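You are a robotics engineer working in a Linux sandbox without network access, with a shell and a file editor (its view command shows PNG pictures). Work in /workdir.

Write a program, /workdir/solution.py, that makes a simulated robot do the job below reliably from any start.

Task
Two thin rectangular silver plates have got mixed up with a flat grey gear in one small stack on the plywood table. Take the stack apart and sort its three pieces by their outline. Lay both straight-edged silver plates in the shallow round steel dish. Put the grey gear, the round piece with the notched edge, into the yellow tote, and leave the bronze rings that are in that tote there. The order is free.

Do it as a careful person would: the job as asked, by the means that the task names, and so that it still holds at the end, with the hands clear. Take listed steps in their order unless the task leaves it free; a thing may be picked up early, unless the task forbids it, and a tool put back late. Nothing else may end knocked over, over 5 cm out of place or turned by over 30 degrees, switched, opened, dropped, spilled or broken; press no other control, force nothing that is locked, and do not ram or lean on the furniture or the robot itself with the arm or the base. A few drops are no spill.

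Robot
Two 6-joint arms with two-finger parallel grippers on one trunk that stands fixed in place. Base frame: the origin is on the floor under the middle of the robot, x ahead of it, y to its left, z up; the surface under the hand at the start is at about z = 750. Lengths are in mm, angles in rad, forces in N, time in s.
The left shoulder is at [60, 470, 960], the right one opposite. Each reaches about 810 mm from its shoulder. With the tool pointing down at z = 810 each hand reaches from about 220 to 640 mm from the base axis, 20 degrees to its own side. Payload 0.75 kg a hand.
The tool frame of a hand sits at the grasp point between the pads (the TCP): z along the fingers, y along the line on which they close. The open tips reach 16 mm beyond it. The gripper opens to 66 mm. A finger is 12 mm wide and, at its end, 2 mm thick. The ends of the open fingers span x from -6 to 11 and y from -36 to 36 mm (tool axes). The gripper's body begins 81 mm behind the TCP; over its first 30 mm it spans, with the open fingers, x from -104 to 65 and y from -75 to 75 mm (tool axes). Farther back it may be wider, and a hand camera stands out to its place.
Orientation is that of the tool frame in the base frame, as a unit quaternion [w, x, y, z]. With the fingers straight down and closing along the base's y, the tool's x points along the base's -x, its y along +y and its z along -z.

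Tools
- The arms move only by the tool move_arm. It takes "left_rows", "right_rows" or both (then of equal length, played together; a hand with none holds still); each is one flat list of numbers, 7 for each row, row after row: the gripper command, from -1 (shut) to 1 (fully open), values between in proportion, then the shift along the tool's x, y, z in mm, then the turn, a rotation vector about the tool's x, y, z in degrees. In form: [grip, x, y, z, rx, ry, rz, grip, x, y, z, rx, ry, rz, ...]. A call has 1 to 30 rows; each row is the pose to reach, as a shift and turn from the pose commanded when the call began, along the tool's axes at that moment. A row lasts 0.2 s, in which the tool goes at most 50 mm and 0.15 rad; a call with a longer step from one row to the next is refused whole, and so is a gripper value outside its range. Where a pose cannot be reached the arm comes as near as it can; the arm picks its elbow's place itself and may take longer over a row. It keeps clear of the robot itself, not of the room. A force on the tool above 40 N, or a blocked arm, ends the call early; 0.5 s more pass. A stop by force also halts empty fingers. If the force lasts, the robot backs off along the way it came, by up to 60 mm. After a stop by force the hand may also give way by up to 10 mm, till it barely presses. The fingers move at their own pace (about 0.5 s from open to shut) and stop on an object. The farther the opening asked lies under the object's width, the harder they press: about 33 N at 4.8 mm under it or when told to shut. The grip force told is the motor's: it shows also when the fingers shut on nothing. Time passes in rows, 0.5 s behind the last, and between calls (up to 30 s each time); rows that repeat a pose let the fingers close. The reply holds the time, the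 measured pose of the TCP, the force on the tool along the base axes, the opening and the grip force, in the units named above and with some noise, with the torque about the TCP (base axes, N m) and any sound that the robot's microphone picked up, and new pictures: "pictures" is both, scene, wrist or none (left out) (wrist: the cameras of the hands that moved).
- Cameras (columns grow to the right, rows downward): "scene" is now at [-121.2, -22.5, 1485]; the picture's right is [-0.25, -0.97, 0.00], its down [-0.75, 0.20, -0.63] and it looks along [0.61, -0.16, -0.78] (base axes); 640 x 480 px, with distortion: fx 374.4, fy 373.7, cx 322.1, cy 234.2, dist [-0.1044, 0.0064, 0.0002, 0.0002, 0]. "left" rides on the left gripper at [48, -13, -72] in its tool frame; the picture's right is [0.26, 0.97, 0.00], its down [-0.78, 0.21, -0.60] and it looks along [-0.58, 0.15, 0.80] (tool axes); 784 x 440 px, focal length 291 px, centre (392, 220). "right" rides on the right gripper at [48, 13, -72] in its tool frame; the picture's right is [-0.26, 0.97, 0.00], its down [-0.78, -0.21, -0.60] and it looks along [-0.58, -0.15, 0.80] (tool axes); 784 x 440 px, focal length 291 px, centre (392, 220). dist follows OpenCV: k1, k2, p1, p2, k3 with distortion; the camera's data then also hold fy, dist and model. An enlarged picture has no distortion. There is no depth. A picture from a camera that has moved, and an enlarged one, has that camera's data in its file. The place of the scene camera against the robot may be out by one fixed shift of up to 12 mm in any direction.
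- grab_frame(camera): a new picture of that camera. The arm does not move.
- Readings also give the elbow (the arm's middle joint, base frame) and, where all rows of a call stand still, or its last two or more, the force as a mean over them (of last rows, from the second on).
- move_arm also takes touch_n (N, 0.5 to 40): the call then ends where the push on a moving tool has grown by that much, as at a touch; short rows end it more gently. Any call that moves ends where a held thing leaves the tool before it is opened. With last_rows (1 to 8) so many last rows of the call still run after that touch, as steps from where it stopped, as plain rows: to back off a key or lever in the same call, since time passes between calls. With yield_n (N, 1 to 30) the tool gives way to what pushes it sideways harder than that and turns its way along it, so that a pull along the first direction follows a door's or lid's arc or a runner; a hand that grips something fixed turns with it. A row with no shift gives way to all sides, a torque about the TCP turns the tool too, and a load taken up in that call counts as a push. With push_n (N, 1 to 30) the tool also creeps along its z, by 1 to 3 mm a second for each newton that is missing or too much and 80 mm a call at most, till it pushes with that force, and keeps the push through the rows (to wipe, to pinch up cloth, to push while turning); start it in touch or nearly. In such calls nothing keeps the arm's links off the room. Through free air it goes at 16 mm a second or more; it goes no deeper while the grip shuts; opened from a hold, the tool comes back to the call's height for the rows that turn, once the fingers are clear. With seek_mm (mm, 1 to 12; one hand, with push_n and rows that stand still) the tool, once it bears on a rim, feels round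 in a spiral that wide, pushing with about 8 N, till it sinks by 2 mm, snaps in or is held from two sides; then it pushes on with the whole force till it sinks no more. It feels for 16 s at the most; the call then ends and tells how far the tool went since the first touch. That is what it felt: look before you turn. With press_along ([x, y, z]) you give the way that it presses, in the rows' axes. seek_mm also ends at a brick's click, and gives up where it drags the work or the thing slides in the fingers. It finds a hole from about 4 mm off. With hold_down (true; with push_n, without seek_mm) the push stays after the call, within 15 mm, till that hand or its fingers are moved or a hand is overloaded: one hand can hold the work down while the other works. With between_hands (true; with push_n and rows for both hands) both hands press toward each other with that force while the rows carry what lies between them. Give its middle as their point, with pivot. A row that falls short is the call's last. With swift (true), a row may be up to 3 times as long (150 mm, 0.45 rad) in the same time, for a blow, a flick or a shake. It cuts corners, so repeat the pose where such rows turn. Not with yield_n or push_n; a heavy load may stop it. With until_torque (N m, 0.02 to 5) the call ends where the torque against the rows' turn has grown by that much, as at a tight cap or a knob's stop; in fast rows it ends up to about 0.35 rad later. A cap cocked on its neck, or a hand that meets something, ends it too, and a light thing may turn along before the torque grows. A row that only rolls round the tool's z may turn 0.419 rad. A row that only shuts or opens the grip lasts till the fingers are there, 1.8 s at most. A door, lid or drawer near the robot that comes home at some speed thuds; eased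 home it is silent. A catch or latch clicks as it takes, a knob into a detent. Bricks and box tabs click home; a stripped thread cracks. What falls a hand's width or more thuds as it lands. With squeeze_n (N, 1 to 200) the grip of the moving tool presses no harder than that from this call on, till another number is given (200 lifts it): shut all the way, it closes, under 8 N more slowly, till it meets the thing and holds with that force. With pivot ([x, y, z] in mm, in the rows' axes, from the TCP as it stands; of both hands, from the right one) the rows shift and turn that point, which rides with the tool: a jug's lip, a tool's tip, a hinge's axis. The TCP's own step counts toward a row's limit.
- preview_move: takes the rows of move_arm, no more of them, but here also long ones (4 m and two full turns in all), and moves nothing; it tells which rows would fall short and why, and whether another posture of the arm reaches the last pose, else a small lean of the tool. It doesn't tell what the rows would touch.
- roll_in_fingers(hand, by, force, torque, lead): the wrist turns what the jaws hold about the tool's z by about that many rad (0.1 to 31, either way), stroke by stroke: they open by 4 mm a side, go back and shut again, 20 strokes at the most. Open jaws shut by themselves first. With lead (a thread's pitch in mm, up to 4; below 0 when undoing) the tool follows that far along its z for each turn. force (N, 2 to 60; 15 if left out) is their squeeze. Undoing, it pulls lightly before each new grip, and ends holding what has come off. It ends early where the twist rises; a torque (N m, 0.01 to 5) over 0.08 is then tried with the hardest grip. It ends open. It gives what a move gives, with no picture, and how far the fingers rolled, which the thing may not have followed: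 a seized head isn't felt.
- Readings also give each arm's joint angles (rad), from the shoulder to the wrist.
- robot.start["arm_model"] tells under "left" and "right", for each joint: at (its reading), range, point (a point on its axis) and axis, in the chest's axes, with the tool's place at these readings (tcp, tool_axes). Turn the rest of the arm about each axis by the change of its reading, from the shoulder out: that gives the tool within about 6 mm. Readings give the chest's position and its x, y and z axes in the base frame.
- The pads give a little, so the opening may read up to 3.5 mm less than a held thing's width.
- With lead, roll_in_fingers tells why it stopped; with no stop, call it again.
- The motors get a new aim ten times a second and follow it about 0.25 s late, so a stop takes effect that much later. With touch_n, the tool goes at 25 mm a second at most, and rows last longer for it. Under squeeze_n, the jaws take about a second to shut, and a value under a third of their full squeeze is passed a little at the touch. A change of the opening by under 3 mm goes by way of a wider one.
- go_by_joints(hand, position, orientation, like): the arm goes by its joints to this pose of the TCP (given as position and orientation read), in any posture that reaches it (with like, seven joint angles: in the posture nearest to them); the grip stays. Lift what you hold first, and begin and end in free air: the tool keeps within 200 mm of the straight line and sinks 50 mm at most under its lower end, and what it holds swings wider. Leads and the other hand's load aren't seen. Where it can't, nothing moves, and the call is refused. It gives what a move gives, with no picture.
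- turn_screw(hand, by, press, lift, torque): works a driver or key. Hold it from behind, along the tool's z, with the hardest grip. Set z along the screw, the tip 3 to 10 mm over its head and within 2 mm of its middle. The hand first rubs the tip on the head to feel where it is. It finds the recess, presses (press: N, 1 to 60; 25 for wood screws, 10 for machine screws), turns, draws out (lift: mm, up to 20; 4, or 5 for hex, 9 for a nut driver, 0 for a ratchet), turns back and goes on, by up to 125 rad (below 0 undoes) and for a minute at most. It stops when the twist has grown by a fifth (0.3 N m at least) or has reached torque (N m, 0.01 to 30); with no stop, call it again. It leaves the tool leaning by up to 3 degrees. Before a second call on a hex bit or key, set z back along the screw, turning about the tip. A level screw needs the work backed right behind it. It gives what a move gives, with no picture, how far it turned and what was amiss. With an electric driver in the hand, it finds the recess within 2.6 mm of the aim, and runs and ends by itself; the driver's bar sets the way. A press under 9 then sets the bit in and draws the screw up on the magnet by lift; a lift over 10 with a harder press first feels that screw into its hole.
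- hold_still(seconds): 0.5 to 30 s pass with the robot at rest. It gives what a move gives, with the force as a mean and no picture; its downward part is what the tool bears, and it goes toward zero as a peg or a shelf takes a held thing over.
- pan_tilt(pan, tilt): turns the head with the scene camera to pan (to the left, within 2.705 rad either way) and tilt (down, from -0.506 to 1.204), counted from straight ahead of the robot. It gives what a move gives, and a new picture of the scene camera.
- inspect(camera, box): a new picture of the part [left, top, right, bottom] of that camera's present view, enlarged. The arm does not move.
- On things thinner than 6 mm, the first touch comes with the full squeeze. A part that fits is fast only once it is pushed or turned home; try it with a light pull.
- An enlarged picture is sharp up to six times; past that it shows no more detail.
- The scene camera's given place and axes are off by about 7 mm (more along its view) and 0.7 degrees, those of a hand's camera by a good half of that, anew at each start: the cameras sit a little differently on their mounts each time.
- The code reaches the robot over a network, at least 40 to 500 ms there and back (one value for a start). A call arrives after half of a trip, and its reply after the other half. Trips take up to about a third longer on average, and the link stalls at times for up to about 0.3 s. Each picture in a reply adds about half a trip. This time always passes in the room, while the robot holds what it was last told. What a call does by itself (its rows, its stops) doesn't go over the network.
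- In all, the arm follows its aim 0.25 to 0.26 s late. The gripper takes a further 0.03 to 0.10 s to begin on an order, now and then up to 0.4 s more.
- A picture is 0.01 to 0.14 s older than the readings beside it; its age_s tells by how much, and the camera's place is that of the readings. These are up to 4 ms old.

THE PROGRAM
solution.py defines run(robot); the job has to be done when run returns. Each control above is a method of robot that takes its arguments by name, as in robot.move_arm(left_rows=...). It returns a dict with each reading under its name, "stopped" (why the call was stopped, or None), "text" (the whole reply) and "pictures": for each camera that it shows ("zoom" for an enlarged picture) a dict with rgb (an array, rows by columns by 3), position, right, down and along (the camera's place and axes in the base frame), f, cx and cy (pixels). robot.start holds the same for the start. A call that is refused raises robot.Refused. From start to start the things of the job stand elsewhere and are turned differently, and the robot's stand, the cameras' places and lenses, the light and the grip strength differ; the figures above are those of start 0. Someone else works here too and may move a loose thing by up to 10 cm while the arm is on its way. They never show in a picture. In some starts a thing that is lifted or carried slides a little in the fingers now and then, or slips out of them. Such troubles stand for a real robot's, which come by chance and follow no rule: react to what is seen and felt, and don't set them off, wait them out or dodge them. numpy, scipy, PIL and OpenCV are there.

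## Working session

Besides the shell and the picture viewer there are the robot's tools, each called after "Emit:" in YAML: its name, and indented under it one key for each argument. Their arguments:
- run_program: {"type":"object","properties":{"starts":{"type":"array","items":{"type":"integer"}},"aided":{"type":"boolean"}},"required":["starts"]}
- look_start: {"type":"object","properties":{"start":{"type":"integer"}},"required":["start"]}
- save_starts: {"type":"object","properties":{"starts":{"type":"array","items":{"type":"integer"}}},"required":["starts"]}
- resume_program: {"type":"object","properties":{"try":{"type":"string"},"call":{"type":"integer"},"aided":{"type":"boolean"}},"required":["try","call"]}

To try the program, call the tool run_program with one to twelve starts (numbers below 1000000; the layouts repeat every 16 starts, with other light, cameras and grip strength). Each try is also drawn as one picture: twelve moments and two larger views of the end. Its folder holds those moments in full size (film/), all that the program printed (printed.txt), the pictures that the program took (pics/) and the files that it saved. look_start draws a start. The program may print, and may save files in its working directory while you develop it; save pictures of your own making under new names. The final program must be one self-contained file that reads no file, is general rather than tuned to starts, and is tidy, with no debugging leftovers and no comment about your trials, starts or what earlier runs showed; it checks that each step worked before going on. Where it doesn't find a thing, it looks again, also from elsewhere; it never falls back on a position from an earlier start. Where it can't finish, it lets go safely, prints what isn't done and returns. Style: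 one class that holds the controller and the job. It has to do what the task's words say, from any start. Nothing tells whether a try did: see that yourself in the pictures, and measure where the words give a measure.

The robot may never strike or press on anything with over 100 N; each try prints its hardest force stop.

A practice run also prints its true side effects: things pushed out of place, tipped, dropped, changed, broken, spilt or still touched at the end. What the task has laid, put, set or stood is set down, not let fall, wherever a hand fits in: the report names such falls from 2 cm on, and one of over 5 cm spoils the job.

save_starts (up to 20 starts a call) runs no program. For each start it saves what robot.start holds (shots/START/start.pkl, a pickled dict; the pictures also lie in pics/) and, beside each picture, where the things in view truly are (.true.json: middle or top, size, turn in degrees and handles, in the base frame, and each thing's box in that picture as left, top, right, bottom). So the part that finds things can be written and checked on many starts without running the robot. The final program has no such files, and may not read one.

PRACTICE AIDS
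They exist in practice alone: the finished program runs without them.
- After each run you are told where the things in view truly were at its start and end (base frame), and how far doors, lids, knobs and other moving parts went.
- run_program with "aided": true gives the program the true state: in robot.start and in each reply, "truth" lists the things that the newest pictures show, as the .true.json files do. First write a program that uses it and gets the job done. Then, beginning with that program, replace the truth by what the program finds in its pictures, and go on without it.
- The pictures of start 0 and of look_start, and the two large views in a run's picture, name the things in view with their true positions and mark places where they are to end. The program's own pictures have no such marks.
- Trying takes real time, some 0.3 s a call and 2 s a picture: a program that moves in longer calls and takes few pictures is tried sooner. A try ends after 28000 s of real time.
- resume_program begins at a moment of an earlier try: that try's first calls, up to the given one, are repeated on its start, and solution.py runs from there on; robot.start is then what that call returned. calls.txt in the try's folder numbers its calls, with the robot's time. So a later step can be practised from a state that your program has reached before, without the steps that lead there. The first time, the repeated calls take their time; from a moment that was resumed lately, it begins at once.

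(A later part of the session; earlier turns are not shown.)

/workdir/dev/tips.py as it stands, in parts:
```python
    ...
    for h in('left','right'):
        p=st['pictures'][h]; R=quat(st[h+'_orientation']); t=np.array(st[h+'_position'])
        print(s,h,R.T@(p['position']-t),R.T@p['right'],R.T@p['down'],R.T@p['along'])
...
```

View /workdir/m0.png

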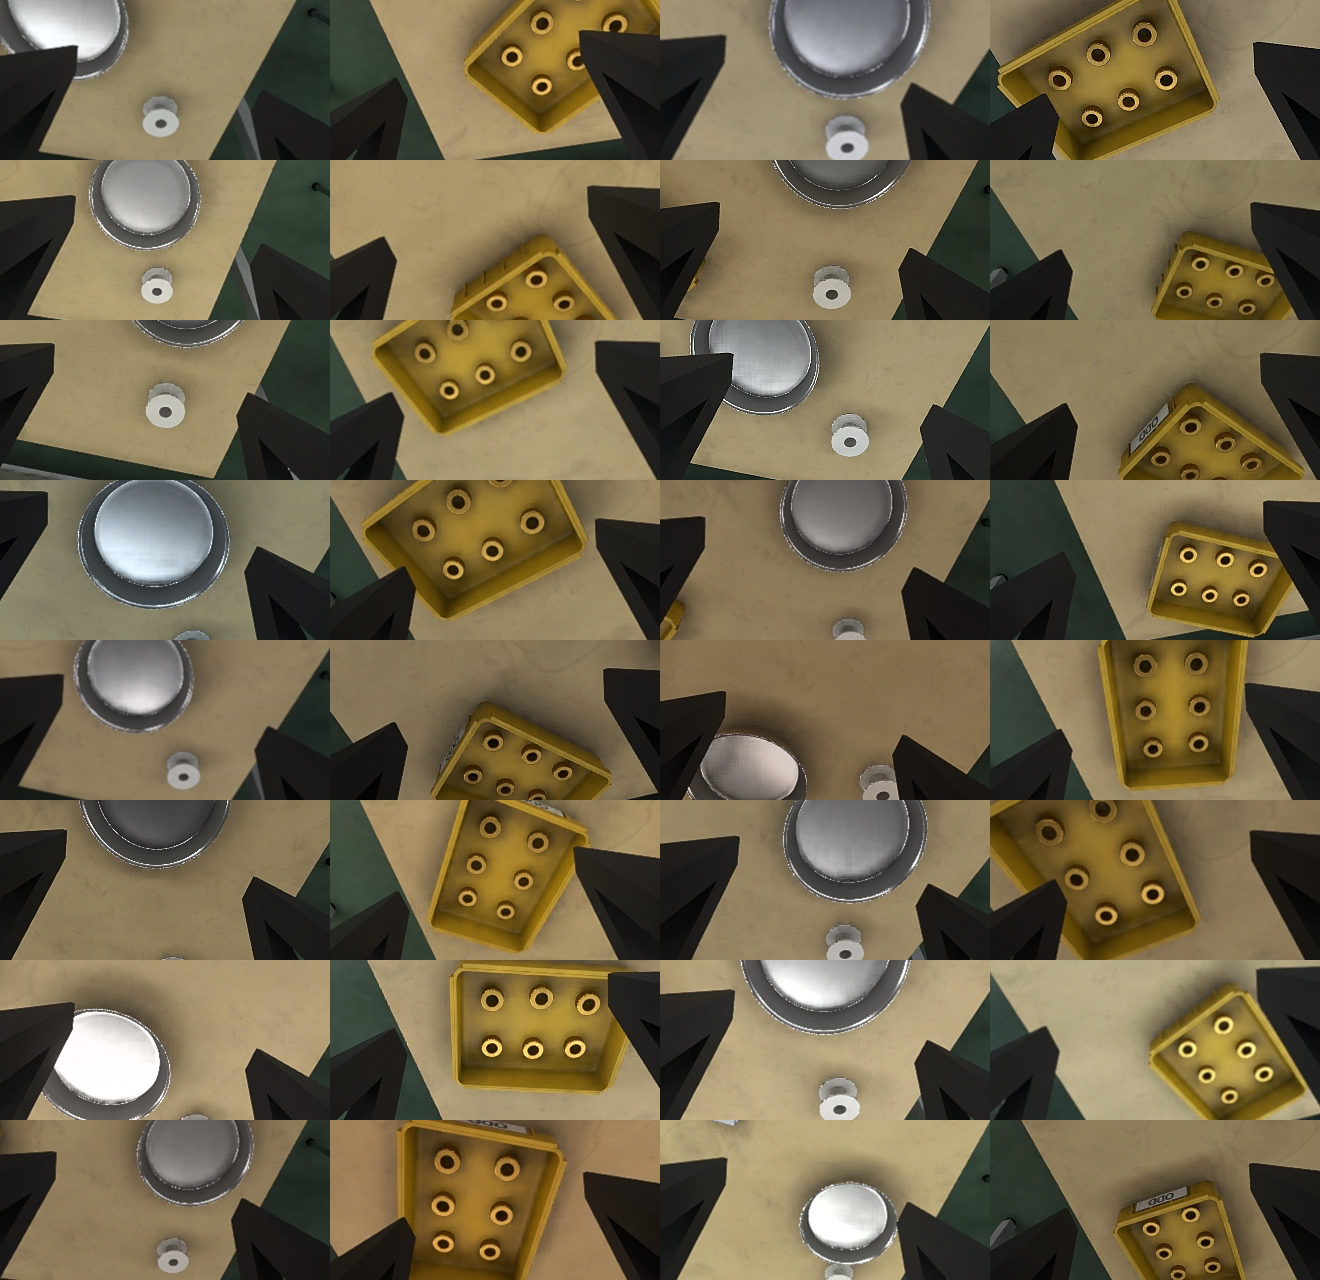

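```bash
cd /workdir; cat > dev/vis.py <<'EOF'
import numpy as np, cv2, itertools
from scipy.spatial.transform import Rotation as Rot
from scipy.optimize import least_squares
from scipy import ndimage as ndi
def turn(v): return Rot.from_rotvec(v).as_matrix()
def yawm(a): return turn([0,0,a])
def axes(p): return np.array([p['right'],p['down'],p['along']])
def project(p,X):
    c=(np.asarray(X,float)-p['position'])@axes(p).T
    return c[...,:2]/c[...,2:]*p['f']+[p['cx'],p['cy']]
def rays(p,uv):
    uv=(np.asarray(uv,float)-[p['cx'],p['cy']])/p['f']
    return np.concatenate([uv,np.ones(uv.shape[:-1]+(1,))],-1)@axes(p)
def onplane(p,uv,z):
    d=rays(p,uv); return p['position']+d*((z-p['position'][2])/d[...,2:])
def sample(img,uv): return ndi.map_coordinates(img,[uv[...,1],uv[...,0]],order=1,mode='constant',cval=np.nan)
def channels(rgb):
    a=cv2.GaussianBlur(rgb.astype(np.float32),(0,0),0.8); warm=(a[...,0]+a[...,1])/2
    ratio=(a[...,2]+1)/(warm+1); wood=(ratio>0.42)&(ratio<0.86)&(warm>45)&(a[...,0]>0.92*a[...,1])
    k=np.median(ratio[wood]); lum=np.median(warm[wood])
    return dict(grey=(a[...,2]-k*warm)/lum,ratio=ratio/k,lum=warm/lum,k=k)
def edge_lines(img,a,b,out,reach,n=30,keep=2,span=(0.06,0.94)):
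    """lines near a-b where img falls toward out"""
    t=np.linspace(*span,n); d=b-a; nrm=np.array([d[1],-d[0]])/np.linalg.norm(d); nrm*=np.sign(nrm@out)
    s=np.arange(-reach,reach+.1,0.5); base=a+t[:,None]*d; u=d/np.linalg.norm(d)
    prof=np.mean([sample(img,base[:,None]+w*u+s[None,:,None]*nrm) for w in(-1,0,1)],0)
    g=np.nan_to_num(-(np.roll(prof,-2,1)-np.roll(prof,2,1))); g[:,:2]=g[:,-2:]=0
    gc=np.sign(g)*np.sqrt(np.abs(g))
    slopes=np.arange(-reach,reach+.1,1.0); idx=np.arange(len(s))
    sh=np.rint(2*slopes[:,None]*(t-.5)).astype(int)
    I=idx[None,None]+sh[:,:,None]; ok=(I>=0)&(I<len(s))
    score=(gc[np.arange(n)[None,:,None],np.clip(I,0,len(s)-1)]*ok).mean(1)
    best=score.max(0); peaks=[i for i in range(1,len(s)-1) if best[i]==best[max(0,i-4):i+5].max() and best[i]>0.5*best.max()>0]
    res=[]
    for i in sorted(peaks,key=lambda i:-best[i])[:keep]:
        k=score[:,i].argmax(); pts=[];w=[]
        for j in range(n):
            c=i+sh[k,j]
            if c<5 or c>len(s)-6: continue
            m=c-3+g[j,c-3:c+4].argmax(); y0,y1,y2=g[j,m-1:m+2]
            if y1>0 and y1>=y0 and y1>=y2 and y0>0 and y2>0:
                pts.append(base[j]+(s[m]+0.25*(y0-y2)/(y0-2*y1+y2-1e-9))*nrm); w.append(y1)
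        if len(pts)>=4:
            w=np.array(w); res.append((best[i],np.array(pts)[w>0.3*np.percentile(w,80)]))
    return res
def line_res(A,B,pts):
    d=(B-A)/np.linalg.norm(B-A); return (pts-A)@[d[1],-d[0]]
RECT=np.array([[1,1,0],[-1,1,0],[-1,-1,0],[1,-1,0]])*0.5
def fit_plate(p,c,yaw,dims=(69.4,35.4,0),reach=14,dbg=None):
    ch=channels(p['rgb']); img=ch['grey'].copy()
    img[ndi.binary_dilation(ndi.binary_opening(ch['lum']<0.28,iterations=4),iterations=4)]=np.nan
    def corners(x): return x[:3]+(RECT*dims)@(turn([x[4],x[5],0])@yawm(x[3])).T
    x=np.r_[c,yaw,0,0]
    for rc,keep in((reach,2),(4,1)):
        C=project(p,corners(x)); mid=C.mean(0)
        cand=[edge_lines(img,C[i],C[(i+1)%4],(C[i]+C[(i+1)%4])/2-mid,rc,keep=keep) for i in range(4)]
        if not all(cand): return None
        best=None
        for combo in itertools.product(*cand):
            def res(x):
                C=project(p,corners(x))
                return np.concatenate([line_res(C[i],C[(i+1)%4],combo[i][1])/0.4 for i in range(4)]+[x[4:]/0.08])
            r=least_squares(res,x,loss='soft_l1',x_scale=[1,1,1,.01,.01,.01])
            cost=r.cost/len(r.fun)-2*sum(c[0]/l[0][0] for c,l in zip(combo,cand))/4
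            if best is None or cost<best[0]: best=(cost,r,combo)
        x=best[1].x
    if dbg is not None:
        for _,P in best[2]:
            for q in P: cv2.circle(dbg,tuple(np.rint(q*16).astype(int)),16,(0,0,255),-1,cv2.LINE_AA,4)
        cv2.polylines(dbg,[np.rint(project(p,corners(x))*16).astype(np.int32)],True,(0,255,0),1,cv2.LINE_AA,4)
    return x,np.sqrt(np.mean(best[1].fun[:-2]**2))*0.4,[len(c[1]) for c in best[2]]
def coarse_plate(p,near,z):
    ch=channels(p['rgb']); m=((ch['ratio']>1.25)&(ch['lum']>0.4)).astype(np.uint8)
    X,Y=np.meshgrid(np.arange(-70,70,.5)+near[0],np.arange(-70,70,.5)+near[1],indexing='ij')
    uv=project(p,np.stack([X,Y,X*0+z],-1)); M=np.nan_to_num(sample(m.astype(np.float32),uv))>0.5
    M=ndi.binary_fill_holes(M); M=ndi.binary_opening(M,np.ones((5,5)))
    lab,n=ndi.label(M); best=None
    for i in range(1,n+1):
        P=np.c_[X[lab==i],Y[lab==i]]
        if len(P)<4000: continue
        d=np.linalg.norm(P.mean(0)-near[:2])
        if best is None or d<best[0]: best=(d,P)
    P=best[1]; w,v=np.linalg.eigh(np.cov(P.T))
    return np.r_[P.mean(0),z],np.arctan(v[1,1]/v[0,1])
EOF
cat > dev/t1.py <<'EOF'
from vis import *; from base import *
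np.set_printoptions(precision=2,suppress=True,linewidth=200)
ims=[]
for run,c in(('002_start0',[290,-50,772]),('003_start1',[290,50,772])):
    log=pickle.load(open(f'/workdir/runs/{run}/log.pkl','rb')); last=None
    for t,r in log:
        if 'left_position' in r: last=r
        for k,p in r.get('pictures',{}).items():
            if k=='scene' or t in('z','zoom'): continue
            h='right' if t[0]=='r' else 'left'
            dbg=np.ascontiguousarray(p['rgb'][...,::-1])
            try:
                c0,yaw=coarse_plate(p,np.array(c),772); f=fit_plate(p,c0,yaw,dbg=dbg,reach=7*p['f']/290)
            except Exception as e: print(t,e); continue
            if f is None: print(t,'none');continue
            x,rms,n=f; Rm=turn([x[4],x[5],0])@yawm(x[3])
            tcp=np.array(last[h+'_position']); true=Rm.T@(tcp-x[:3])+c
            print(t,k,'plate',x[:3],'yaw,tilt',np.degrees(x[3:]),'rms %.2f'%rms,n,'tcp true-read',true-tcp)
            if k=='zoom': ims.append(dbg[:,200:600])
cv2.imwrite('/workdir/m0.png',np.vstack([np.hstack(ims[:3]),np.hstack(ims[3:6])]))
EOF
cd dev; time python3 t1.py
```

```text
look950 left plate [282.07 -51.01 769.29] yaw,tilt [-1.4  -2.49  2.16] rms 0.11 [30, 30, 30, 30] tcp true-read [ 1.01 -7.03  2.9 ]
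zoom950 zoom plate [282.48 -50.62 767.18] yaw,tilt [-1.45 -3.11  1.24] rms 0.19 [30, 30, 30, 30] tcp true-read [ 3.61 -9.47  4.87]
look880 left plate [286.57 -47.19 769.09] yaw,tilt [-0.34 -2.73  2.61] rms 0.16 [30, 30, 30, 30] tcp true-read [-0.77 -7.24  2.9 ]
zoom880 zoom plate [286.72 -46.92 768.37] yaw,tilt [-0.45 -3.18  1.62] rms 0.22 [30, 30, 30, 30] tcp true-read [ 0.67 -8.28  3.59]
look830 left plate [286.2  -46.34 770.9 ] yaw,tilt [-0.47 -4.6  -0.54] rms 0.36 [30, 28, 30, 30] tcp true-read [ 4.48 -8.8   0.5 ]
zoom830 zoom plate [288.51 -46.02 768.56] yaw,tilt [-0.17 -2.94  1.94] rms 0.22 [30, 30, 30, 30] tcp true-read [-0.76 -7.42  3.17]
look810 left plate [287.   -45.62 770.57] yaw,tilt [-0.38 -4.42 -0.62] rms 0.44 [30, 27, 30, 30] tcp true-read [ 3.54 -7.8   0.86]
zoom810 zoom plate [289.56 -45.25 768.65] yaw,tilt [ 0.01 -2.73  2.05] rms 0.21 [30, 30, 30, 30] tcp true-read [-1.24 -6.97  3.07]
grip0.5 left plate [286.79 -45.62 771.13] yaw,tilt [-0.14 -3.6  -1.2 ] rms 0.53 [29, 28, 30, 30] tcp true-read [ 4.13 -7.12  0.79]
grip0.1 left plate [286.48 -45.62 771.39] yaw,tilt [-0.64 -4.49 -0.56] rms 0.43 [30, 28, 22, 28] tcp true-read [ 4.01 -7.98  0.5 ]
grip-1 none
grip1 left plate [286.51 -45.75 770.91] yaw,tilt [-0.31 -3.99 -0.96] rms 0.48 [30, 28, 30, 30] tcp true-read [ 4.33 -7.64  0.87]
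rlook950 right plate [282.92 -50.41 762.15] yaw,tilt [-1.61  1.3   0.28] rms 0.09 [30, 30, 30, 30] tcp true-read [6.1  4.92 9.91]
rzoom950 zoom plate [283.39 -50.4  760.43] yaw,tilt [-1.53  1.89 -0.64] rms 0.19 [30, 30, 30, 30] tcp true-read [ 8.65  6.96 11.48]
rlook830 right plate [285.33 -52.58 764.5 ] yaw,tilt [-1.81  2.38 -2.62] rms 0.35 [30, 29, 30, 30] tcp true-read [7.79 5.84 7.01]
rzoom830 zoom plate [285.72 -52.55 763.91] yaw,tilt [-1.88  2.22 -3.16] rms 0.65 [30, 29, 29, 30] tcp true-read [8.1  5.66 7.54]
near left plate [289.14  44.13 767.15] yaw,tilt [-2.31 -1.78 -3.01] rms 0.42 [30, 29, 30, 30] tcp true-read [3.08 4.67 4.78]
real	0m3.020s
user	0m2.063s
sys	0m0.469s
```

View /workdir/m0.png

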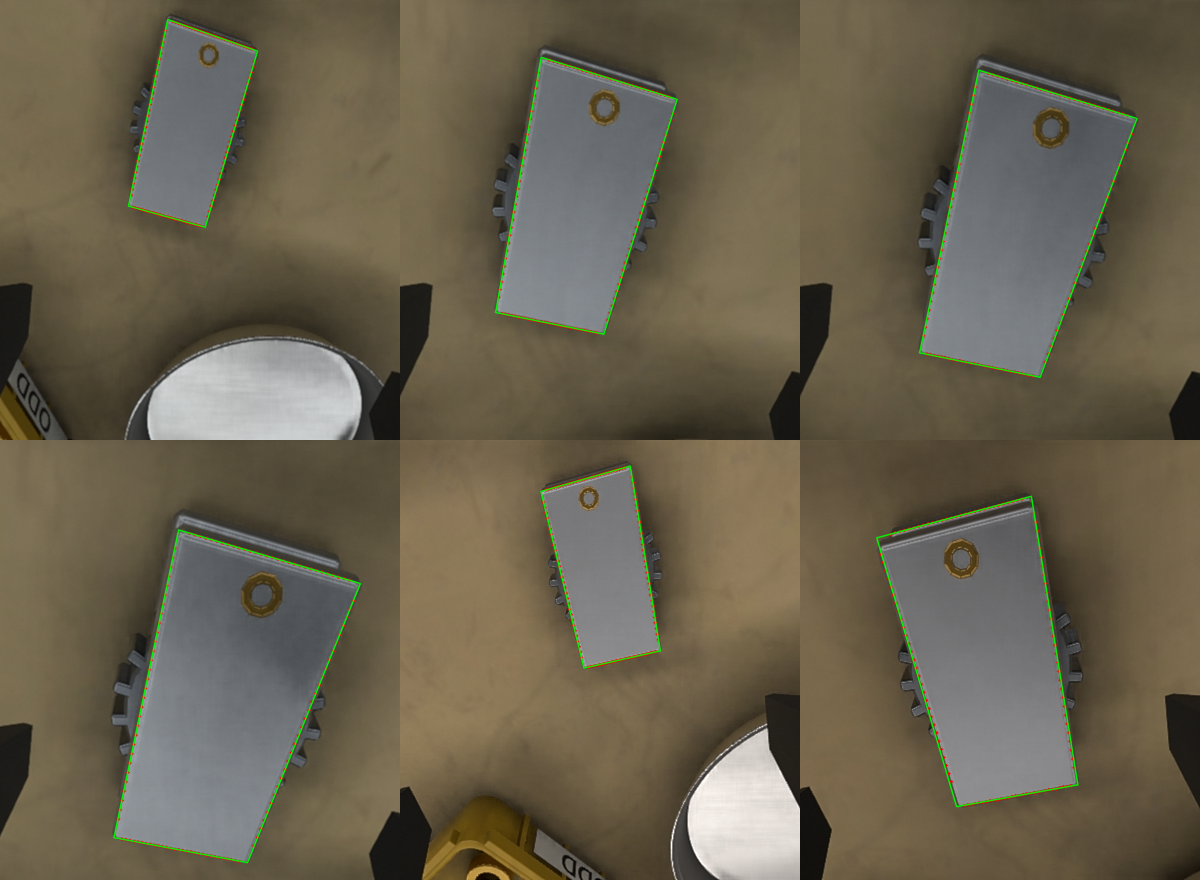

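```bash
cd /workdir; cat > dev/arm.py <<'EOF'
import numpy as np, cv2, pickle, os, itertools
from scipy.spatial.transform import Rotation as Rot
from scipy.optimize import least_squares
from scipy import ndimage as ndi
np.set_printoptions(precision=1,suppress=True,linewidth=200)
DOWN=np.diag([-1.,1,-1]); J=[0,1,3,4,5,6]
def quat(q): return Rot.from_quat([q[1],q[2],q[3],q[0]]).as_matrix()
def rv(R): return Rot.from_matrix(R).as_rotvec()
class X:
    def __init__(s,robot):
        s.r=robot; s.last=dict(robot.start); s.log=[]; s.m={}; s.cmd={}; s.lag={}; s.grip={}
        for h in('left','right'):
            m=robot.start['arm_model'][h]; c=np.array(robot.start['chest position'])
            ax=np.array(m['axis'])[J]
            s.m[h]=dict(at=np.array(m['at'])[J],pt=np.array(m['point'])[J]+c,ax=ax/np.linalg.norm(ax,axis=1)[:,None],tcp=np.array(m['tcp'])+c,R=Rot.from_matrix(np.array(m['tool_axes']).T).as_matrix())
            s.cmd[h]=s.pose(h); s.grip[h]=1.
            s.lag[h]=np.array([[-3.5,-9,-10,-3,10,-4],[3,35,4,3,18,3]])/1000
    def fk(s,h,q):
        m=s.m[h];R=np.eye(3);t=np.zeros(3);A=[];P=[]
        for i in range(6):
            A.append(R@m['ax'][i]);P.append(R@m['pt'][i]+t)
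            Ri=cv2.Rodrigues(m['ax'][i]*(q[i]-m['at'][i]))[0]
            t=R@(m['pt'][i]-Ri@m['pt'][i])+t; R=R@Ri
        p=R@m['tcp']+t; A=np.array(A)
        return p,R@m['R'],np.vstack([np.cross(A,p-np.array(P)).T,A.T])
    def ik(s,h,p,R,q):
        q=np.array(q,float)
        for _ in range(40):
            a,A,Jm=s.fk(h,q); e=np.r_[p-a,rv(R@A.T)]
            if np.abs(e*[1,1,1,500,500,500]).max()<0.02: return q
            d=np.linalg.solve(Jm,e); q+=d/max(1,np.abs(d).max()/0.3)
        raise RuntimeError('ik')
    def pose(s,h): return np.array(s.last[h+'_position'],float),quat(s.last[h+'_orientation'])
    def q(s,h): return s.ik(h,*s.pose(h),np.array(s.last[h+'_joint angles'])[J])
    def rec(s,tag,r):
        if 'left_position' in r: s.last.update(r)
        s.log.append((tag,{**{k:v for k,v in s.last.items() if k not in('pictures','arm_model')},**r})); return r
    def jump(s,h,p,R):
        x,y,z,w=Rot.from_matrix(R).as_quat()
        r=s.rec('jump',s.r.go_by_joints(hand=h,position=[float(v) for v in p],orientation=[w,x,y,z])); s.cmd[h]=(np.array(p,float),R)
        q=s.q(h); print('jump t',r['time'],s.pose(h)[0]-p,'lag',(q-s.ik(h,p,R,q))*1000,r['stopped'])
    def send(s,h,poses,pictures='none',tag='',**kw):
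        p0,R0=s.cmd[h]; rows=[]; a,A=p0,R0; seq=[]
        for p,R in poses:
            n=int(max(1,np.ceil(np.linalg.norm(p-a)/45),np.ceil(np.linalg.norm(rv(A.T@R))/0.14)))
            seq+=[(a+(p-a)*i/n,A@Rot.from_rotvec(rv(A.T@R)*i/n).as_matrix()) for i in range(1,n+1)]; a,A=p,R
        for k in range(0,len(seq),30):
            p0,R0=s.cmd[h]; rows=[]
            for p,R in seq[k:k+30]: rows+=[s.grip[h],*(R0.T@(p-p0)),*np.degrees(rv(R0.T@R))]
            r=s.rec(tag,s.r.move_arm(**{h+'_rows':[float(x) for x in rows]},pictures=pictures,**kw)); s.cmd[h]=(p,R)
            if r['stopped']: print('STOP',r['text']); break
        return r
    def go(s,h,p=None,R=None,speed=20,pictures='none',tag='',hold=1,**kw):
        p0,R0=s.pose(h); p=p0 if p is None else np.array(p,float); R=R0 if R is None else R
        q=s.q(h); qc=s.ik(h,*s.cmd[h],q); lag=s.lag[h]; w=rv(R@R0.T); q0=q.copy()
        n=int(max(3,np.ceil(np.linalg.norm(p-p0)/speed)+2,np.ceil(np.linalg.norm(w)/0.08)+2)); poses=[]; way=np.zeros(6)
        for i in range(1,n+1):
            u=(1-np.cos(np.pi*i/n))/2
            qn=s.ik(h,p0+u*(p-p0),Rot.from_rotvec(w*u).as_matrix()@R0,q)
            mv=np.abs(qn-q)>0.0007; way=np.where(mv,np.sign(qn-q),way); q=np.where(mv,qn,q)
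            qc=np.where(way!=0,qn-np.where(way>0,lag[0],lag[1]),qc); poses.append(s.fk(h,qc)[:2])
        r=s.send(h,poses+poses[-1:]*hold,pictures,tag,**kw)
        q1=s.q(h); e=q1-qc; inn=(e-np.where(way>0,lag[0],lag[1]))*(way*(q1-q0)>0.002)
        lag[0]+=inn*np.where(way>0,0.6,0.2); lag[1]+=inn*np.where(way>0,0.2,0.6)
        a,A=s.pose(h)
        print(tag,'t',r['time'],'to',p,'err',a-p,'rot',np.degrees(rv(A@R.T)),'F',r[h+'_contact_force'],'way',way.astype(int),'e',e*1000,'open',r[h+'_opening'])
        return r
    def jaws(s,h,mm,n=3,pictures='none',tag='jaws'):
        s.grip[h]=float(np.clip(mm/33.05-1,-1,1)); r=s.send(h,[s.cmd[h]]*n,pictures,tag); print(tag,mm,r[h+'_opening'],r[h+'_grasp_force'],s.pose(h)[0]); return r
    def zoom(s,cam,box,tag='zoom'): return s.rec(tag,s.r.inspect(camera=cam,box=[int(b) for b in box]))['pictures']['zoom']
    def save(s): pickle.dump(s.log,open('log.pkl','wb'))
EOF
cat dev/arm.py > solution.py; cat >> solution.py <<'EOF'
def run(robot):
    x=X(robot)
    T=robot.start['truth']; T=T['things'] if isinstance(T,dict) else T
    c=np.array([t for t in T if t['name']=='spur gear'][0]['centre']); c[2]=0
    try:
        x.jump('right',[250,-420,1050],DOWN); x.jump('left',[250,420,1050],DOWN)
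        for h,sg in(('left',1),('right',-1)):
            x.go(h,c+[0,0,900],DOWN,speed=30,tag='over')
            x.go(h,c+[0,0,840],DOWN,tag='down')
            for g in(66.1,55,44,30,15,0,66.1):
                x.jaws(h,g); x.zoom(h,[260,90,524,238],tag='tips')
            for d in([3,0,0],[3,3,0],[3,3,3],[0,0,0],[-2,2,-2],[-2,-4,-10],[5,-4,-10],[5,4,-15],[0,0,-30]):
                x.go(h,c+[0,0,840]+d,DOWN,tag='small')
            x.zoom(h,[280,10,530,230],tag='plate')
            for z in(800,790,780,775,772,769,766,763,760,757,754,751):
                lag=x.lag[h].copy(); x.go(h,c+[0,0,z],DOWN,speed=5,tag='touch')
                if z<780: x.lag[h]=lag
                if z in(790,775,766,760,751): x.zoom(h,[260,20,530,300],tag='plate')
            x.go(h,c+[0,0,900],DOWN,tag='up')
            x.go(h,[250,sg*420,1050],DOWN,speed=30,tag='park')
    finally: x.save()
EOF
```

```text
(no output)
```

Emit:
run_program:
  starts: [3]
  aided: true

```text
start 3: the program ran to its end; ended at 146 s after 92 calls; force stops 1, the hardest at 40 N; side effects: none; picture: runs/004_start3/film.png
truly, at the start (base frame, mm): lot plate middle [290.0, 50.0, 769.0], turned 0.0 degrees; steel parts dish middle [353.0, 234.0, 771.0], turned -40.0 degrees; spur gear middle [290.0, 50.0, 761.0], turned 0.0 degrees; odd parts tote middle [560.0, -20.0, 775.0], turned 144.0 degrees; lot plate middle [290.0, 50.0, 752.0], turned 0.0 degrees; coil bobbin middle [550.0, 280.0, 768.0], turned 0.0 degrees; bronze bush middle [503.0, -47.0, 760.0], turned 129.0 degrees; bronze bush middle [563.0, 45.0, 760.0], turned 131.0 degrees; bronze bush middle [531.0, 1.0, 760.0], turned 139.0 degrees; bronze bush middle [551.0, -84.0, 760.0], turned 168.0 degrees; bronze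 bush middle [618.0, 10.0, 760.0], turned 164.0 degrees; bronze bush middle [588.0, -40.0, 760.0], turned 121.0 degrees
truly, at the end (base frame, mm): lot plate middle [290.0, 50.0, 769.0], turned 0.0 degrees; steel parts dish middle [353.0, 234.0, 771.0], turned -40.0 degrees; spur gear middle [290.0, 50.0, 761.0], turned 0.0 degrees; odd parts tote middle [560.0, -20.0, 775.0], turned 144.0 degrees; lot plate middle [290.0, 50.0, 752.0], turned 0.0 degrees; coil bobbin middle [550.0, 280.0, 768.0], turned 0.0 degrees
 0.6 0.7] rot [-0.1 -0.1  0. ] F [-11.8, -28.1, 3.1] way [ 0  1 -1  1  1 -1] e [ 1.7  8.9  9.4 -3.2  1.6  5.7] open 66.0
touch t 126.3 to [290.  50. 766.] err [1.3 0.9 2.1] rot [ 0.5 -0.2  0. ] F [10.0, 22.9, 8.1] way [ 0  0  1  1 -1  0] e [ 0.9  3.6  2.6 -0.9 -0.9  4.2] open 65.8
touch t 128.7 to [290.  50. 763.] err [1.5 1.7 5.2] rot [ 0.2 -0.2  0.1] F [-4.8, -12.6, 8.1] way [ 1  1 -1  0  1  1] e [-1.8  0.5 10.3 -2.6  2.8 -1.6] open 65.2
touch t 130.6 to [290.  50. 760.] err [1.9 2.2 7.8] rot [ 0.5 -0.2  0.3] F [6.8, 13.4, 17.0] way [ 0  1  1  1 -1  1] e [ -2.7  -4.6 -11.4  -0.9  16.2  -7. ] open 64.4
touch t 133.2 to [290.  50. 757.] err [ 1.9  2.3 10.8] rot [ 0.6 -0.1  0.2] F [4.4, 7.4, 19.6] way [ 1  1  1  0 -1  1] e [ -3.6 -10.4 -10.2   2.   19.9  -6.8] open 64.0
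touch t 135.3 to [290.  50. 754.] err [ 2.   2.4 13.6] rot [ 0.8 -0.5  0.6] F [-5.1, -12.4, 21.1] way [ 1  1  1 -1 -1  1] e [ -2.3 -20.7   0.5   1.6  13.3 -10.2] open 63.9
STOP time: 137.5
left_position: [247.7, 419.4, 1060.3]
left_orientation: [0.018, -0.001, 1.0, -0.005]
left_contact_force: [1.2, -0.6, -0.1]
left_wrist_torque: [-0.01, -0.01, 0.02]
left_opening: 66.1
left_grasp_force: 0.0
left_joint angles: [0.262, -0.574, 0.0, 2.093, 0.002, 1.585, 0.264]
left_elbow: [-47.4, 498.0, 1243.6]
right_position: [292.7, 53.0, 767.9]
right_orientation: [0.005, -0.012, 1.0, 0.009]
right_contact_force: [10.1, 22.0, 3.4]
right_wrist_torque: [-0.1, 0.25, 0.04]
right_opening: 65.4
right_grasp_force: 0.0
right_joint angles: [1.152, 1.011, 0.0, 0.904, 0.0, 1.206, 1.127]
right_elbow: [174.5, -210.5, 1066.4]
right joints allow a turn about the tool's z of: [1.92, -4.189]
chest position: [-0.1, -0.1, 960.1]
chest axes: [[1.0, 0.0, 0.0001], [0.0, 1.0, 0.0001], [-0.0001, -0.0001, 1.0]]
head pan, tilt: [0.182, 0.759]
stops so far: 1, the hardest at 40 N
stopped in row 7 (right hand): the force on the tool passed its limit at 40 N (the readings are from after the stop); the commanded pose is now the measured one
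touch t 137.5 to [290.  50. 751.] err [ 2.7  3.  16.9] rot [ 1.  -0.6  1.4] F [10.1, 22.0, 3.4] way [ 1  1 -1  1 -1  1] e [ -3.  -26.9  24.2  -2.1  14.1 -24.8] open 65.4
up t 141.1 to [290.  50. 900.] err [ 0.8 -2.1 20.1] rot [ 0.9 -0.6  1.1] F [-0.7, -2.4, -9.5] way [ 1 -1 -1  1  1  1] e [ -3.3   9.7  21.8  -2.9   9.9 -21.7] open 66.0
park t 146.0 to [ 250. -420. 1050.] err [10.5 -4.9 19.7] rot [ 1.1 -1.6  0.9] F [2.0, 1.1, -7.7] way [-1 -1 -1 -1  1 -1] e [-47.5  35.8 -51.5  17.3  33.2 -64. ] open 66.0
```

```bash
cd /workdir; cut -c1-200 runs/004_start3/printed.txt | head -62
```

```text
jump t 2.4 [ 1.9  1.  -3.2] lag [ 3.  21.7 -3.6 -0.6  2.8  7.1] None
jump t 4.2 [ 2.8 -2.1 -2.9] lag [ 7.8 18.7 -2.7 -1.2 -5.3 11.8] None
over t 8.7 to [290.  50. 900.] err [ -0.7   1.8 -11. ] rot [0.5 0.2 0. ] F [-8.9, 17.2, -2.4] way [ 1  1 -1 -1  1  1] e [ -3.9   3.5  21.8   2.6 -11.3  -4.3] open 65.9
down t 10.8 to [290.  50. 840.] err [-0.5 -1.2 -6.2] rot [0.1 0.  0. ] F [2.2, -4.5, 5.1] way [ 0  1  1  0 -1  0] e [-1.  11.9 -7.4  2.   7.2 -1.1] open 65.9
jaws 66.1 65.9 0.1 [289.3  49.1 833.3]
jaws 55 55.0 0.1 [289.2  49.2 832.7]
jaws 44 43.9 0.1 [289.   49.4 831.7]
jaws 30 30.1 0.1 [288.5  49.2 830.5]
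jaws 15 15.2 0.0 [288.9  49.9 830. ]
jaws 0 0.1 25.6 [288.5  50.3 829.8]
jaws 66.1 66.1 0.1 [288.8  49.8 829.7]
small t 28.2 to [293.  50. 840.] err [ 0.6 -0.8 -1.4] rot [-0.5 -0.3  0.1] F [-1.0, 1.3, -8.1] way [-1 -1 -1  1  1 -1] e [ 3.2 39.5 21.1 -4.6 -8.   6. ] open 66.1
small t 29.9 to [293.  53. 840.] err [-0.1  1.4 -2.4] rot [0.1 0.1 0. ] F [7.7, -14.7, -5.6] way [-1 -1  1  1  1 -1] e [ 1.5 41.4  0.4 -3.1 -6.6  2.8] open 66.1
small t 31.6 to [293.  53. 843.] err [ 1.5 -2.8  1.3] rot [-0.3  0.   0. ] F [-1.9, 5.1, -7.0] way [ 1 -1 -1 -1  1  1] e [-5.1 45.2  6.8  6.2 -1.5 -6.6] open 66.1
small t 33.3 to [290.  50. 840.] err [ 0.2 -1.  -1.6] rot [-0.1 -0.1  0. ] F [-0.7, 3.5, 2.5] way [ 1  1  1 -1 -1  1] e [-3.  10.6 -5.6  2.   2.4 -2.6] open 66.1
small t 35.0 to [288.  52. 838.] err [-1.1  0.3 -1.7] rot [0.3 0.1 0.1] F [8.7, -16.5, -3.3] way [ 0 -1  1  1 -1  0] e [-0.1 45.6 -6.2 -4.8  7.7  2.5] open 66.1
small t 36.7 to [288.  46. 830.] err [-0.4 -1.   2.1] rot [-0.3 -0.2  0. ] F [-6.2, 13.8, 3.3] way [ 1  1 -1  1 -1  1] e [-1.4  4.2 13.9 -4.4  2.6 -0.8] open 66.1
small t 38.4 to [295.  46. 830.] err [-0.1 -0.1  0.1] rot [-0.2  0.1  0.1] F [-8.7, 16.2, 1.3] way [-1  1 -1  1  1 -1] e [ 1.5  4.9 15.5  0.6 -7.5  3.1] open 66.1
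small t 40.0 to [295.  54. 825.] err [ 0.4 -0.3 -0.4] rot [0.2 0.1 0.2] F [8.2, -17.5, -3.7] way [-1 -1  1 -1 -1 -1] e [  1.7  47.2 -11.9   2.9  10.3   7.4] open 66.1
small t 41.7 to [290.  50. 810.] err [-1.1  2.5 -1.2] rot [ 0.5  0.2 -0.1] F [0.3, 1.4, 4.8] way [ 1  1  1  0 -1  1] e [-2.9  6.  -3.4  2.8 11.3 -3.3] open 66.1
touch t 44.1 to [290.  50. 800.] err [-0.4  0.3  0. ] rot [-0.2 -0.2 -0.1] F [3.1, -4.0, 5.4] way [ 0  1  0  0 -1  1] e [-1.4  1.9  4.2  1.2  0.5 -2.3] open 66.1
touch t 46.2 to [290.  50. 790.] err [ 0.3 -0.9 -0.8] rot [-0.1  0.   0.2] F [-7.7, 14.7, 3.8] way [-1  1 -1  1 -1  0] e [ 1.7  6.8 11.3  0.   2.2  0.8] open 66.1
touch t 48.8 to [290.  50. 780.] err [ 0.4  2.9 -1.3] rot [ 0.3  0.2 -0.2] F [2.5, -3.6, 4.7] way [ 0  1  1 -1 -1 -1] e [-2.2  5.6 -1.1  4.   4.9 -2.9] open 66.1
touch t 50.5 to [290.  50. 775.] err [1.2 0.9 0.4] rot [ 0.1 -0.1 -0.3] F [-7.7, 13.9, 4.4] way [ 1  1 -1  0 -1  1] e [ -4.7   4.6  13.7  -0.2   5.6 -10. ] open 66.1
touch t 52.6 to [290.  50. 772.] err [ 0.9 -0.7 -0.1] rot [ 0.  -0.1 -0.3] F [-4.9, 11.3, 4.8] way [ 1  1  0  1 -1  1] e [-3.   8.1  9.3 -2.6  5.3 -9. ] open 66.1
touch t 54.4 to [290.  50. 769.] err [-0.3  0.3 -1.5] rot [-0.1  0.   0.1] F [2.9, -4.9, 4.0] way [ 0  1  1  1 -1  1] e [-2.9  6.6  1.1  0.8 -2.9 -3. ] open 66.1
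touch t 56.1 to [290.  50. 766.] err [-0.1 -0.2  0.5] rot [0. 0. 0.] F [-9.3, 15.6, 2.7] way [ 0  1 -1 -1  0 -1] e [-2.4  4.9 12.8  3.2 -0.8  0.9] open 66.1
touch t 58.3 to [290.  50. 763.] err [ 0.3 -0.6  2.2] rot [ 0.  -0.1 -0.1] F [5.5, -10.7, 12.5] way [ 0  1  1  0 -1  0] e [-2.   2.3 -5.8  1.   9.1  0.6] open 66.1
touch t 60.2 to [290.  50. 760.] err [ 0.4 -0.6  5.2] rot [-0.1 -0.1 -0.1] F [1.9, -4.6, 16.2] way [-1  1  1  1 -1  0] e [ 1.9 -4.8 -4.2 -1.4 12.8 -0.7] open 66.1
touch t 62.5 to [290.  50. 757.] err [ 0.7 -0.6  8.3] rot [-0.2 -0.2  0.5] F [-2.3, 4.5, 18.8] way [ 0  1  1  1 -1  1] e [  1.7 -12.3  -2.   -2.5  15.5   5.2] open 66.1
touch t 64.6 to [290.  50. 754.] err [ 0.9 -0.6 11.3] rot [-0.2  0.   0.9] F [-9.1, 14.2, 22.7] way [ 0  1 -1  1 -1 -1] e [ -0.1 -17.4  12.2   2.   24.8  13.2] open 66.1
touch t 66.7 to [290.  50. 751.] err [ 0.8 -0.5 14.4] rot [-0.3 -0.5  1. ] F [-6.8, 10.9, 26.5] way [ 1  1  1 -1 -1 -1] e [ -1.9 -27.3   2.5  -2.1  22.3  22.6] open 66.1
up t 70.2 to [290.  50. 900.] err [-1.   1.3  0.9] rot [0.  0.  0.1] F [-1.2, 2.1, -9.6] way [-1 -1 -1  1  1 -1] e [ 2.3 38.8 20.9 -0.4 -7.   3. ] open 66.1
park t 74.5 to [ 250.  420. 1050.] err [-1.7 -1.2  5.5] rot [-0.5 -1.1  0.2] F [1.0, -2.2, -8.4] way [-1 -1 -1  0  1 -1] e [ 7.4 22.2 12.1  1.5 -3.  11.7] open 66.1
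over t 79.5 to [290.  50. 900.] err [  0.   -1.4 -12.5] rot [-0.6  0.3 -0.1] F [-12.8, -31.1, -3.5] way [ 1  1 -1 -1  1  1] e [ -5.    0.7  27.3   4.4 -11.4  -3.6] open 65.9
down t 81.5 to [290.  50. 840.] err [-0.8 -0.4 -7.2] rot [-0.2  0.2 -0.1] F [1.9, 4.1, 5.2] way [ 1  1  1 -1 -1  0] e [-4.1  6.3  0.8  5.1  7.7 -2.3] open 65.9
jaws 66.1 65.9 0.2 [288.9  49.6 832.1]
jaws 55 54.9 0.1 [288.8  49.3 831.4]
jaws 44 44.2 0.0 [288.8  49.  830.8]
jaws 30 30.0 0.0 [288.6  48.9 830.3]
jaws 15 15.1 0.1 [288.5  48.7 829.9]
jaws 0 0.0 25.9 [288.   47.2 823.7]
jaws 66.1 66.0 0.0 [288.   46.8 824.8]
small t 98.8 to [293.  50. 840.] err [ 1.   0.7 -4.5] rot [ 0.2 -0.1 -0.1] F [-2.1, -4.5, -8.0] way [-1 -1 -1  1  1 -1] e [ 1.7 44.4 23.7 -3.2 -6.6  4.1] open 66.0
small t 100.5 to [293.  53. 840.] err [-0.8  2.   0.2] rot [0.5 0.  0. ] F [-12.7, -29.0, -1.5] way [ 1  1 -1  0  1  1] e [-3.   2.6 21.1  0.3 -7.4 -2.6] open 66.0
small t 102.1 to [293.  53. 843.] err [2.4 3.  6.5] rot [ 0.7 -0.2 -0.1] F [0.3, 3.2, -2.5] way [-1 -1 -1 -1  1 -1] e [ 0.3 40.2 -3.   4.2  5.7  3.6] open 66.0
small t 103.8 to [290.  50. 840.] err [-0.8 -1.8 -8.5] rot [-0.7  0.1 -0.1] F [13.6, 32.7, -3.6] way [ 1 -1  1 -1 -1  1] e [-3.  49.9  1.8  0.7  2.8  0.7] open 66.0
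small t 105.5 to [288.  52. 838.] err [-1.8 -1.  -2.6] rot [-0.5  0.   0. ] F [-2.3, -6.2, -8.1] way [ 1 -1 -1  1  1  1] e [-0.1 47.3 13.6 -6.7  0.4  3.2] open 66.0
small t 107.2 to [288.  46. 830.] err [-2.  -0.8 -2.8] rot [-0.1  0.3  0. ] F [13.1, 30.3, -3.1] way [-1 -1  1  1 -1 -1] e [ 3.  45.5  9.3  1.4  0.3  5.2] open 66.0
small t 108.8 to [295.  46. 830.] err [-0.1 -0.3 -0.9] rot [ 0.2  0.  -0.1] F [-13.2, -27.4, -1.1] way [-1  1 -1 -1  1 -1] e [  2.    0.6  24.6   4.6 -11.4   6.3] open 66.0
small t 110.5 to [295.  54. 825.] err [ 0.  -1.3 -0.9] rot [-0.1  0.1  0.2] F [-13.1, -28.4, 0.5] way [ 1  1 -1 -1  1  1] e [ -2.7  -0.3  28.3   4.9 -10.1  -3.7] open 66.0
small t 112.1 to [290.  50. 810.] err [1.7 2.2 1.8] rot [ 0.1 -0.1  0.2] F [12.4, 29.1, -3.0] way [ 1 -1  1 -1 -1  1] e [ -3.   52.9 -13.8   2.8  11.6  -2.8] open 66.0
touch t 114.8 to [290.  50. 800.] err [-1.6 -2.1 -5.2] rot [-0.7  0.1  0.2] F [-1.8, -5.3, 4.7] way [ 1  1  1  1 -1  1] e [-0.5  7.2  0.8 -3.6  6.8 -1.9] open 66.0
touch t 116.7 to [290.  50. 790.] err [-0.7 -0.7 -0.9] rot [-0.2 -0.1  0. ] F [0.8, 4.6, 4.8] way [-1  1  0  1 -1  1] e [ 4.1  4.2  5.2 -4.   6.2  1.4] open 66.0
touch t 119.1 to [290.  50. 780.] err [ 0.  -0.4 -0.2] rot [-0.1 -0.1  0. ] F [-3.0, -3.9, 5.1] way [-1  1  0  1 -1 -1] e [ 2.9  3.9  7.1 -3.2  6.3  6.9] open 66.0
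touch t 120.7 to [290.  50. 775.] err [-0.1 -1.1 -1.4] rot [-0.5  0.   0. ] F [-7.3, -14.7, 4.6] way [ 0  1  0  1 -1 -1] e [ 2.8  8.4  3.3 -3.9 13.   7. ] open 66.0
touch t 122.9 to [290.  50. 772.] err [-0.4 -2.1 -2.8] rot [-0.2 -0.1  0. ] F [-1.7, -4.4, 4.5] way [ 0  0  1  1 -1 -1] e [ 2.6  6.6 13.5 -4.1 -3.2  7. ] open 66.0
touch t 124.6 to [290.  50. 769.] err [1.2 0.6 0.7] rot [-0.1 -0.1  0. ] F [-11.8, -28.1, 3.1] way [ 0  1 -1  1  1 -1] e [ 1.7  8.9  9.4 -3.2  1.6  5.7] open 66.0
touch t 126.3 to [290.  50. 766.] err [1.3 0.9 2.1] rot [ 0.5 -0.2  0. ] F [10.0, 22.9, 8.1] way [ 0  0  1  1 -1  0] e [ 0.9  3.6  2.6 -0.9 -0.9  4.2] open 65.8
touch t 128.7 to [290.  50. 763.] err [1.5 1.7 5.2] rot [ 0.2 -0.2  0.1] F [-4.8, -12.6, 8.1] way [ 1  1 -1  0  1  1] e [-1.8  0.5 10.3 -2.6  2.8 -1.6] open 65.2
touch t 130.6 to [290.  50. 760.] err [1.9 2.2 7.8] rot [ 0.5 -0.2  0.3] F [6.8, 13.4, 17.0] way [ 0  1  1  1 -1  1] e [ -2.7  -4.6 -11.4  -0.9  16.2  -7. ] open 64.4
touch t 133.2 to [290.  50. 757.] err [ 1.9  2.3 10.8] rot [ 0.6 -0.1  0.2] F [4.4, 7.4, 19.6] way [ 1  1  1  0 -1  1] e [ -3.6 -10.4 -10.2   2.   19.9  -6.8] open 64.0
```

```bash
cd /workdir; cat > dev/t2.py <<'EOF'
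from vis import *; from base import *
np.set_printoptions(precision=2,suppress=True,linewidth=200)
log=pickle.load(open('/workdir/runs/004_start3/log.pkl','rb'))
ims=[]
Z=[r for t,r in log if t=='tips']
for n,r in enumerate(Z):
    h='left' if n<7 else 'right'
    z=r['pictures']['zoom']; R=quat(r[h+'_orientation']); t=np.array(r[h+'_position'])
    g=cv2.GaussianBlur(z['rgb'].astype(np.float32),(0,0),.8).max(2); m=(g<48).astype(np.uint8); m=cv2.morphologyEx(m,cv2.MORPH_OPEN,np.ones((3,3)))
    dbg=np.ascontiguousarray(z['rgb'][...,::-1]); print(h,r[h+'_opening'])
    for c in cv2.findContours(m,cv2.RETR_EXTERNAL,cv2.CHAIN_APPROX_NONE)[0]:
        if len(c)<300: continue
        a=cv2.approxPolyDP(c,1.5,True)[:,0]; d=rays(z,a)@R; o=R.T@(z['position']-t)
        if n%7 in(0,2,4): print('   ',[tuple(np.round((o+dd*(16-o[2])/dd[2])[:2],1).tolist()) for dd in d])
        for u in a: cv2.circle(dbg,tuple(u),2,(0,0,255),-1)
    if n%7 in(0,2,3,5): ims.append(cv2.resize(dbg,None,fx=.7,fy=.7,interpolation=cv2.INTER_AREA))
P=[r for t,r in log if t=='plate']
for n,r in enumerate(P):
    h='left' if n<6 else 'right'
    p=r['pictures']['zoom']; dbg=np.ascontiguousarray(p['rgb'][...,::-1])
    try:
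        c0,yaw=coarse_plate(p,np.array([290,50]),772); x,rms,k=fit_plate(p,c0,yaw,dbg=dbg,reach=7*p['f']/290)
        Rm=turn([x[4],x[5],0])@yawm(x[3]); tcp=np.array(r[h+'_position']); true=Rm.T@(tcp-x[:3])+[290,50,771.7]
        print(h,tcp,'plate',x[:3],'yaw,tilt',np.degrees(x[3:]),'rms %.2f'%rms,k,'tcp true-read',true-tcp)
    except Exception as e: print(h,e)
    if n%6 in(1,4): ims.append(cv2.resize(dbg,None,fx=.7,fy=.7,interpolation=cv2.INTER_AREA))
cv2.imwrite('/workdir/m0.png',np.vstack([np.hstack(ims[i*3:i*3+3]) for i in range(4)]))
EOF
cd dev; python3 t2.py
```

```text
left 65.9
    [(6.3, 30.5), (-3.0, 30.5), (-15.2, 38.0), (-10.1, 57.4), (1.1, 50.9), (6.5, 32.1)]
    [(6.3, -35.0), (6.3, -36.4), (3.1, -43.9), (-29.7, -44.1), (-3.6, -34.7), (3.8, -34.8)]
left 55.0
left 43.9
    [(6.2, 19.6), (-3.2, 19.7), (-18.0, 27.1), (-10.0, 57.3), (-4.4, 53.9), (6.4, 21.4), (6.5, 20.3)]
    [(6.3, -24.1), (6.1, -25.7), (-3.0, -44.1), (-37.0, -44.2), (-33.4, -30.6), (-3.6, -23.9), (5.6, -23.9)]
left 30.1
left 15.2
    [(6.5, 4.9), (-3.0, 5.0), (-21.8, 11.1), (-11.5, 50.0), (6.6, 6.7), (6.8, 5.8)]
    [(6.6, -10.1), (6.6, -11.4), (-16.0, -44.4), (-36.6, -44.5), (-27.8, -11.4), (-26.8, -11.4), (-26.7, -12.0), (-23.8, -11.7), (-23.5, -11.1), (-20.9, -11.1), (-20.9, -11.5), (-18.8, -11.3), (-18.8, -10.8), (-18.4, -10.9), (-18.4, -11.4), (-15.7, -11.3), (-15.1, -10.6), (-12.3, -10.9), (-11.3, -10.4), (-10.7, -10.7), (-9.1, -10.2), (-3.4, -9.9)]
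left 0.1
left 66.1
right 65.9
    [(5.9, -32.7), (6.0, -34.1), (0.7, -52.0), (-10.3, -58.4), (-15.1, -39.8), (-3.5, -32.7)]
    [(6.2, 32.5), (-3.6, 32.4), (-33.4, 42.9), (2.5, 42.7), (6.0, 34.4)]
right 54.9
right 44.2
    [(6.0, -21.5), (6.3, -22.6), (-4.6, -54.7), (-10.1, -57.9), (-17.8, -28.6), (-3.3, -21.4)]
    [(6.5, 22.2), (-3.8, 22.1), (-5.3, 22.6), (-32.9, 28.7), (-36.8, 43.5), (-3.3, 43.2), (6.3, 24.0)]
right 30.0
right 15.1
    [(6.3, -7.0), (6.5, -8.3), (-11.6, -50.8), (-21.6, -13.1), (-3.2, -7.0)]
    [(6.6, 7.9), (5.3, 7.9), (2.2, 8.5), (1.5, 8.2), (0.9, 8.5), (0.1, 8.3), (-0.0, 8.5), (-2.0, 8.2), (-2.3, 8.4), (-2.5, 8.0), (-4.0, 7.9), (-4.7, 8.5), (-6.0, 8.3), (-6.2, 8.7), (-7.2, 8.5), (-7.8, 8.7), (-9.7, 8.6), (-9.9, 8.8), (-11.8, 8.4), (-12.4, 8.8), (-14.3, 9.0), (-15.1, 8.6), (-16.7, 9.2), (-18.5, 9.2), (-19.4, 8.8), (-20.4, 8.9), (-20.7, 9.3), (-22.8, 9.5), (-23.3, 9.0), (-27.4, 9.2), (-36.4, 43.4), (-16.7, 43.1), (6.6, 9.3)]
right 0.0
right 66.0
left [288.9  52.5 808.8] plate [294.71  48.31 766.22] yaw,tilt [-0.82 -0.8  -1.76] rms 0.20 [30, 30, 30, 22] tcp true-read [-3.45  1.03  5.69]
left [290.3  49.1 789.2] plate [294.26  48.63 766.45] yaw,tilt [-0.87 -0.43 -1.68] rms 0.19 [30, 30, 30, 30] tcp true-read [-3.6   1.15  5.36]
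left [291.2  50.9 775.4] plate [291.29  48.6  767.74] yaw,tilt [-0.67  0.06 -4.49] rms 0.67 [21, 27, 28, 30] tcp true-read [-0.72  1.41  3.94]
left cannot unpack non-iterable NoneType object
left [290.4  49.4 765.2] plate [290.81  48.62 768.22] yaw,tilt [-0.85 -0.84 -4.38] rms 0.97 [24, 27, 28, 20] tcp true-read [-1.05  1.41  3.53]
left [290.8  49.5 765.4] plate [290.95  48.61 768.15] yaw,tilt [-1.67 -2.16 -4.04] rms 0.98 [28, 18, 23, 23] tcp true-read [-1.17  1.48  3.6 ]
right [291.7  52.2 811.8] plate [289.09  55.45 768.41] yaw,tilt [2.44 2.45 0.06] rms 0.25 [30, 30, 30, 30] tcp true-read [ 0.81 -3.7   3.39]
right [289.3  49.3 789.1] plate [287.04  54.28 769.81] yaw,tilt [ 2.11  2.29 -2.51] rms 0.69 [29, 28, 20, 30] tcp true-read [ 3.65 -3.62  1.96]
right [289.9  48.9 773.6] plate [287.1   53.91 770.21] yaw,tilt [ 2.05  2.22 -2.4 ] rms 0.80 [28, 27, 21, 30] tcp true-read [ 2.86 -3.88  1.56]
right [291.3  50.9 768.1] plate [287.38  53.74 770.22] yaw,tilt [ 2.04  2.13 -2.19] rms 0.66 [29, 27, 19, 30] tcp true-read [ 2.44 -3.95  1.44]
right [291.9  52.2 767.8] plate [287.47  53.94 770.12] yaw,tilt [ 2.08  2.17 -2.07] rms 0.72 [29, 27, 20, 30] tcp true-read [ 2.37 -4.18  1.49]
right [292.7  53.  767.9] plate [287.55  53.75 770.34] yaw,tilt [ 2.09  2.16 -2.16] rms 0.74 [27, 27, 19, 30] tcp true-read [ 2.32 -4.02  1.2 ]
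```

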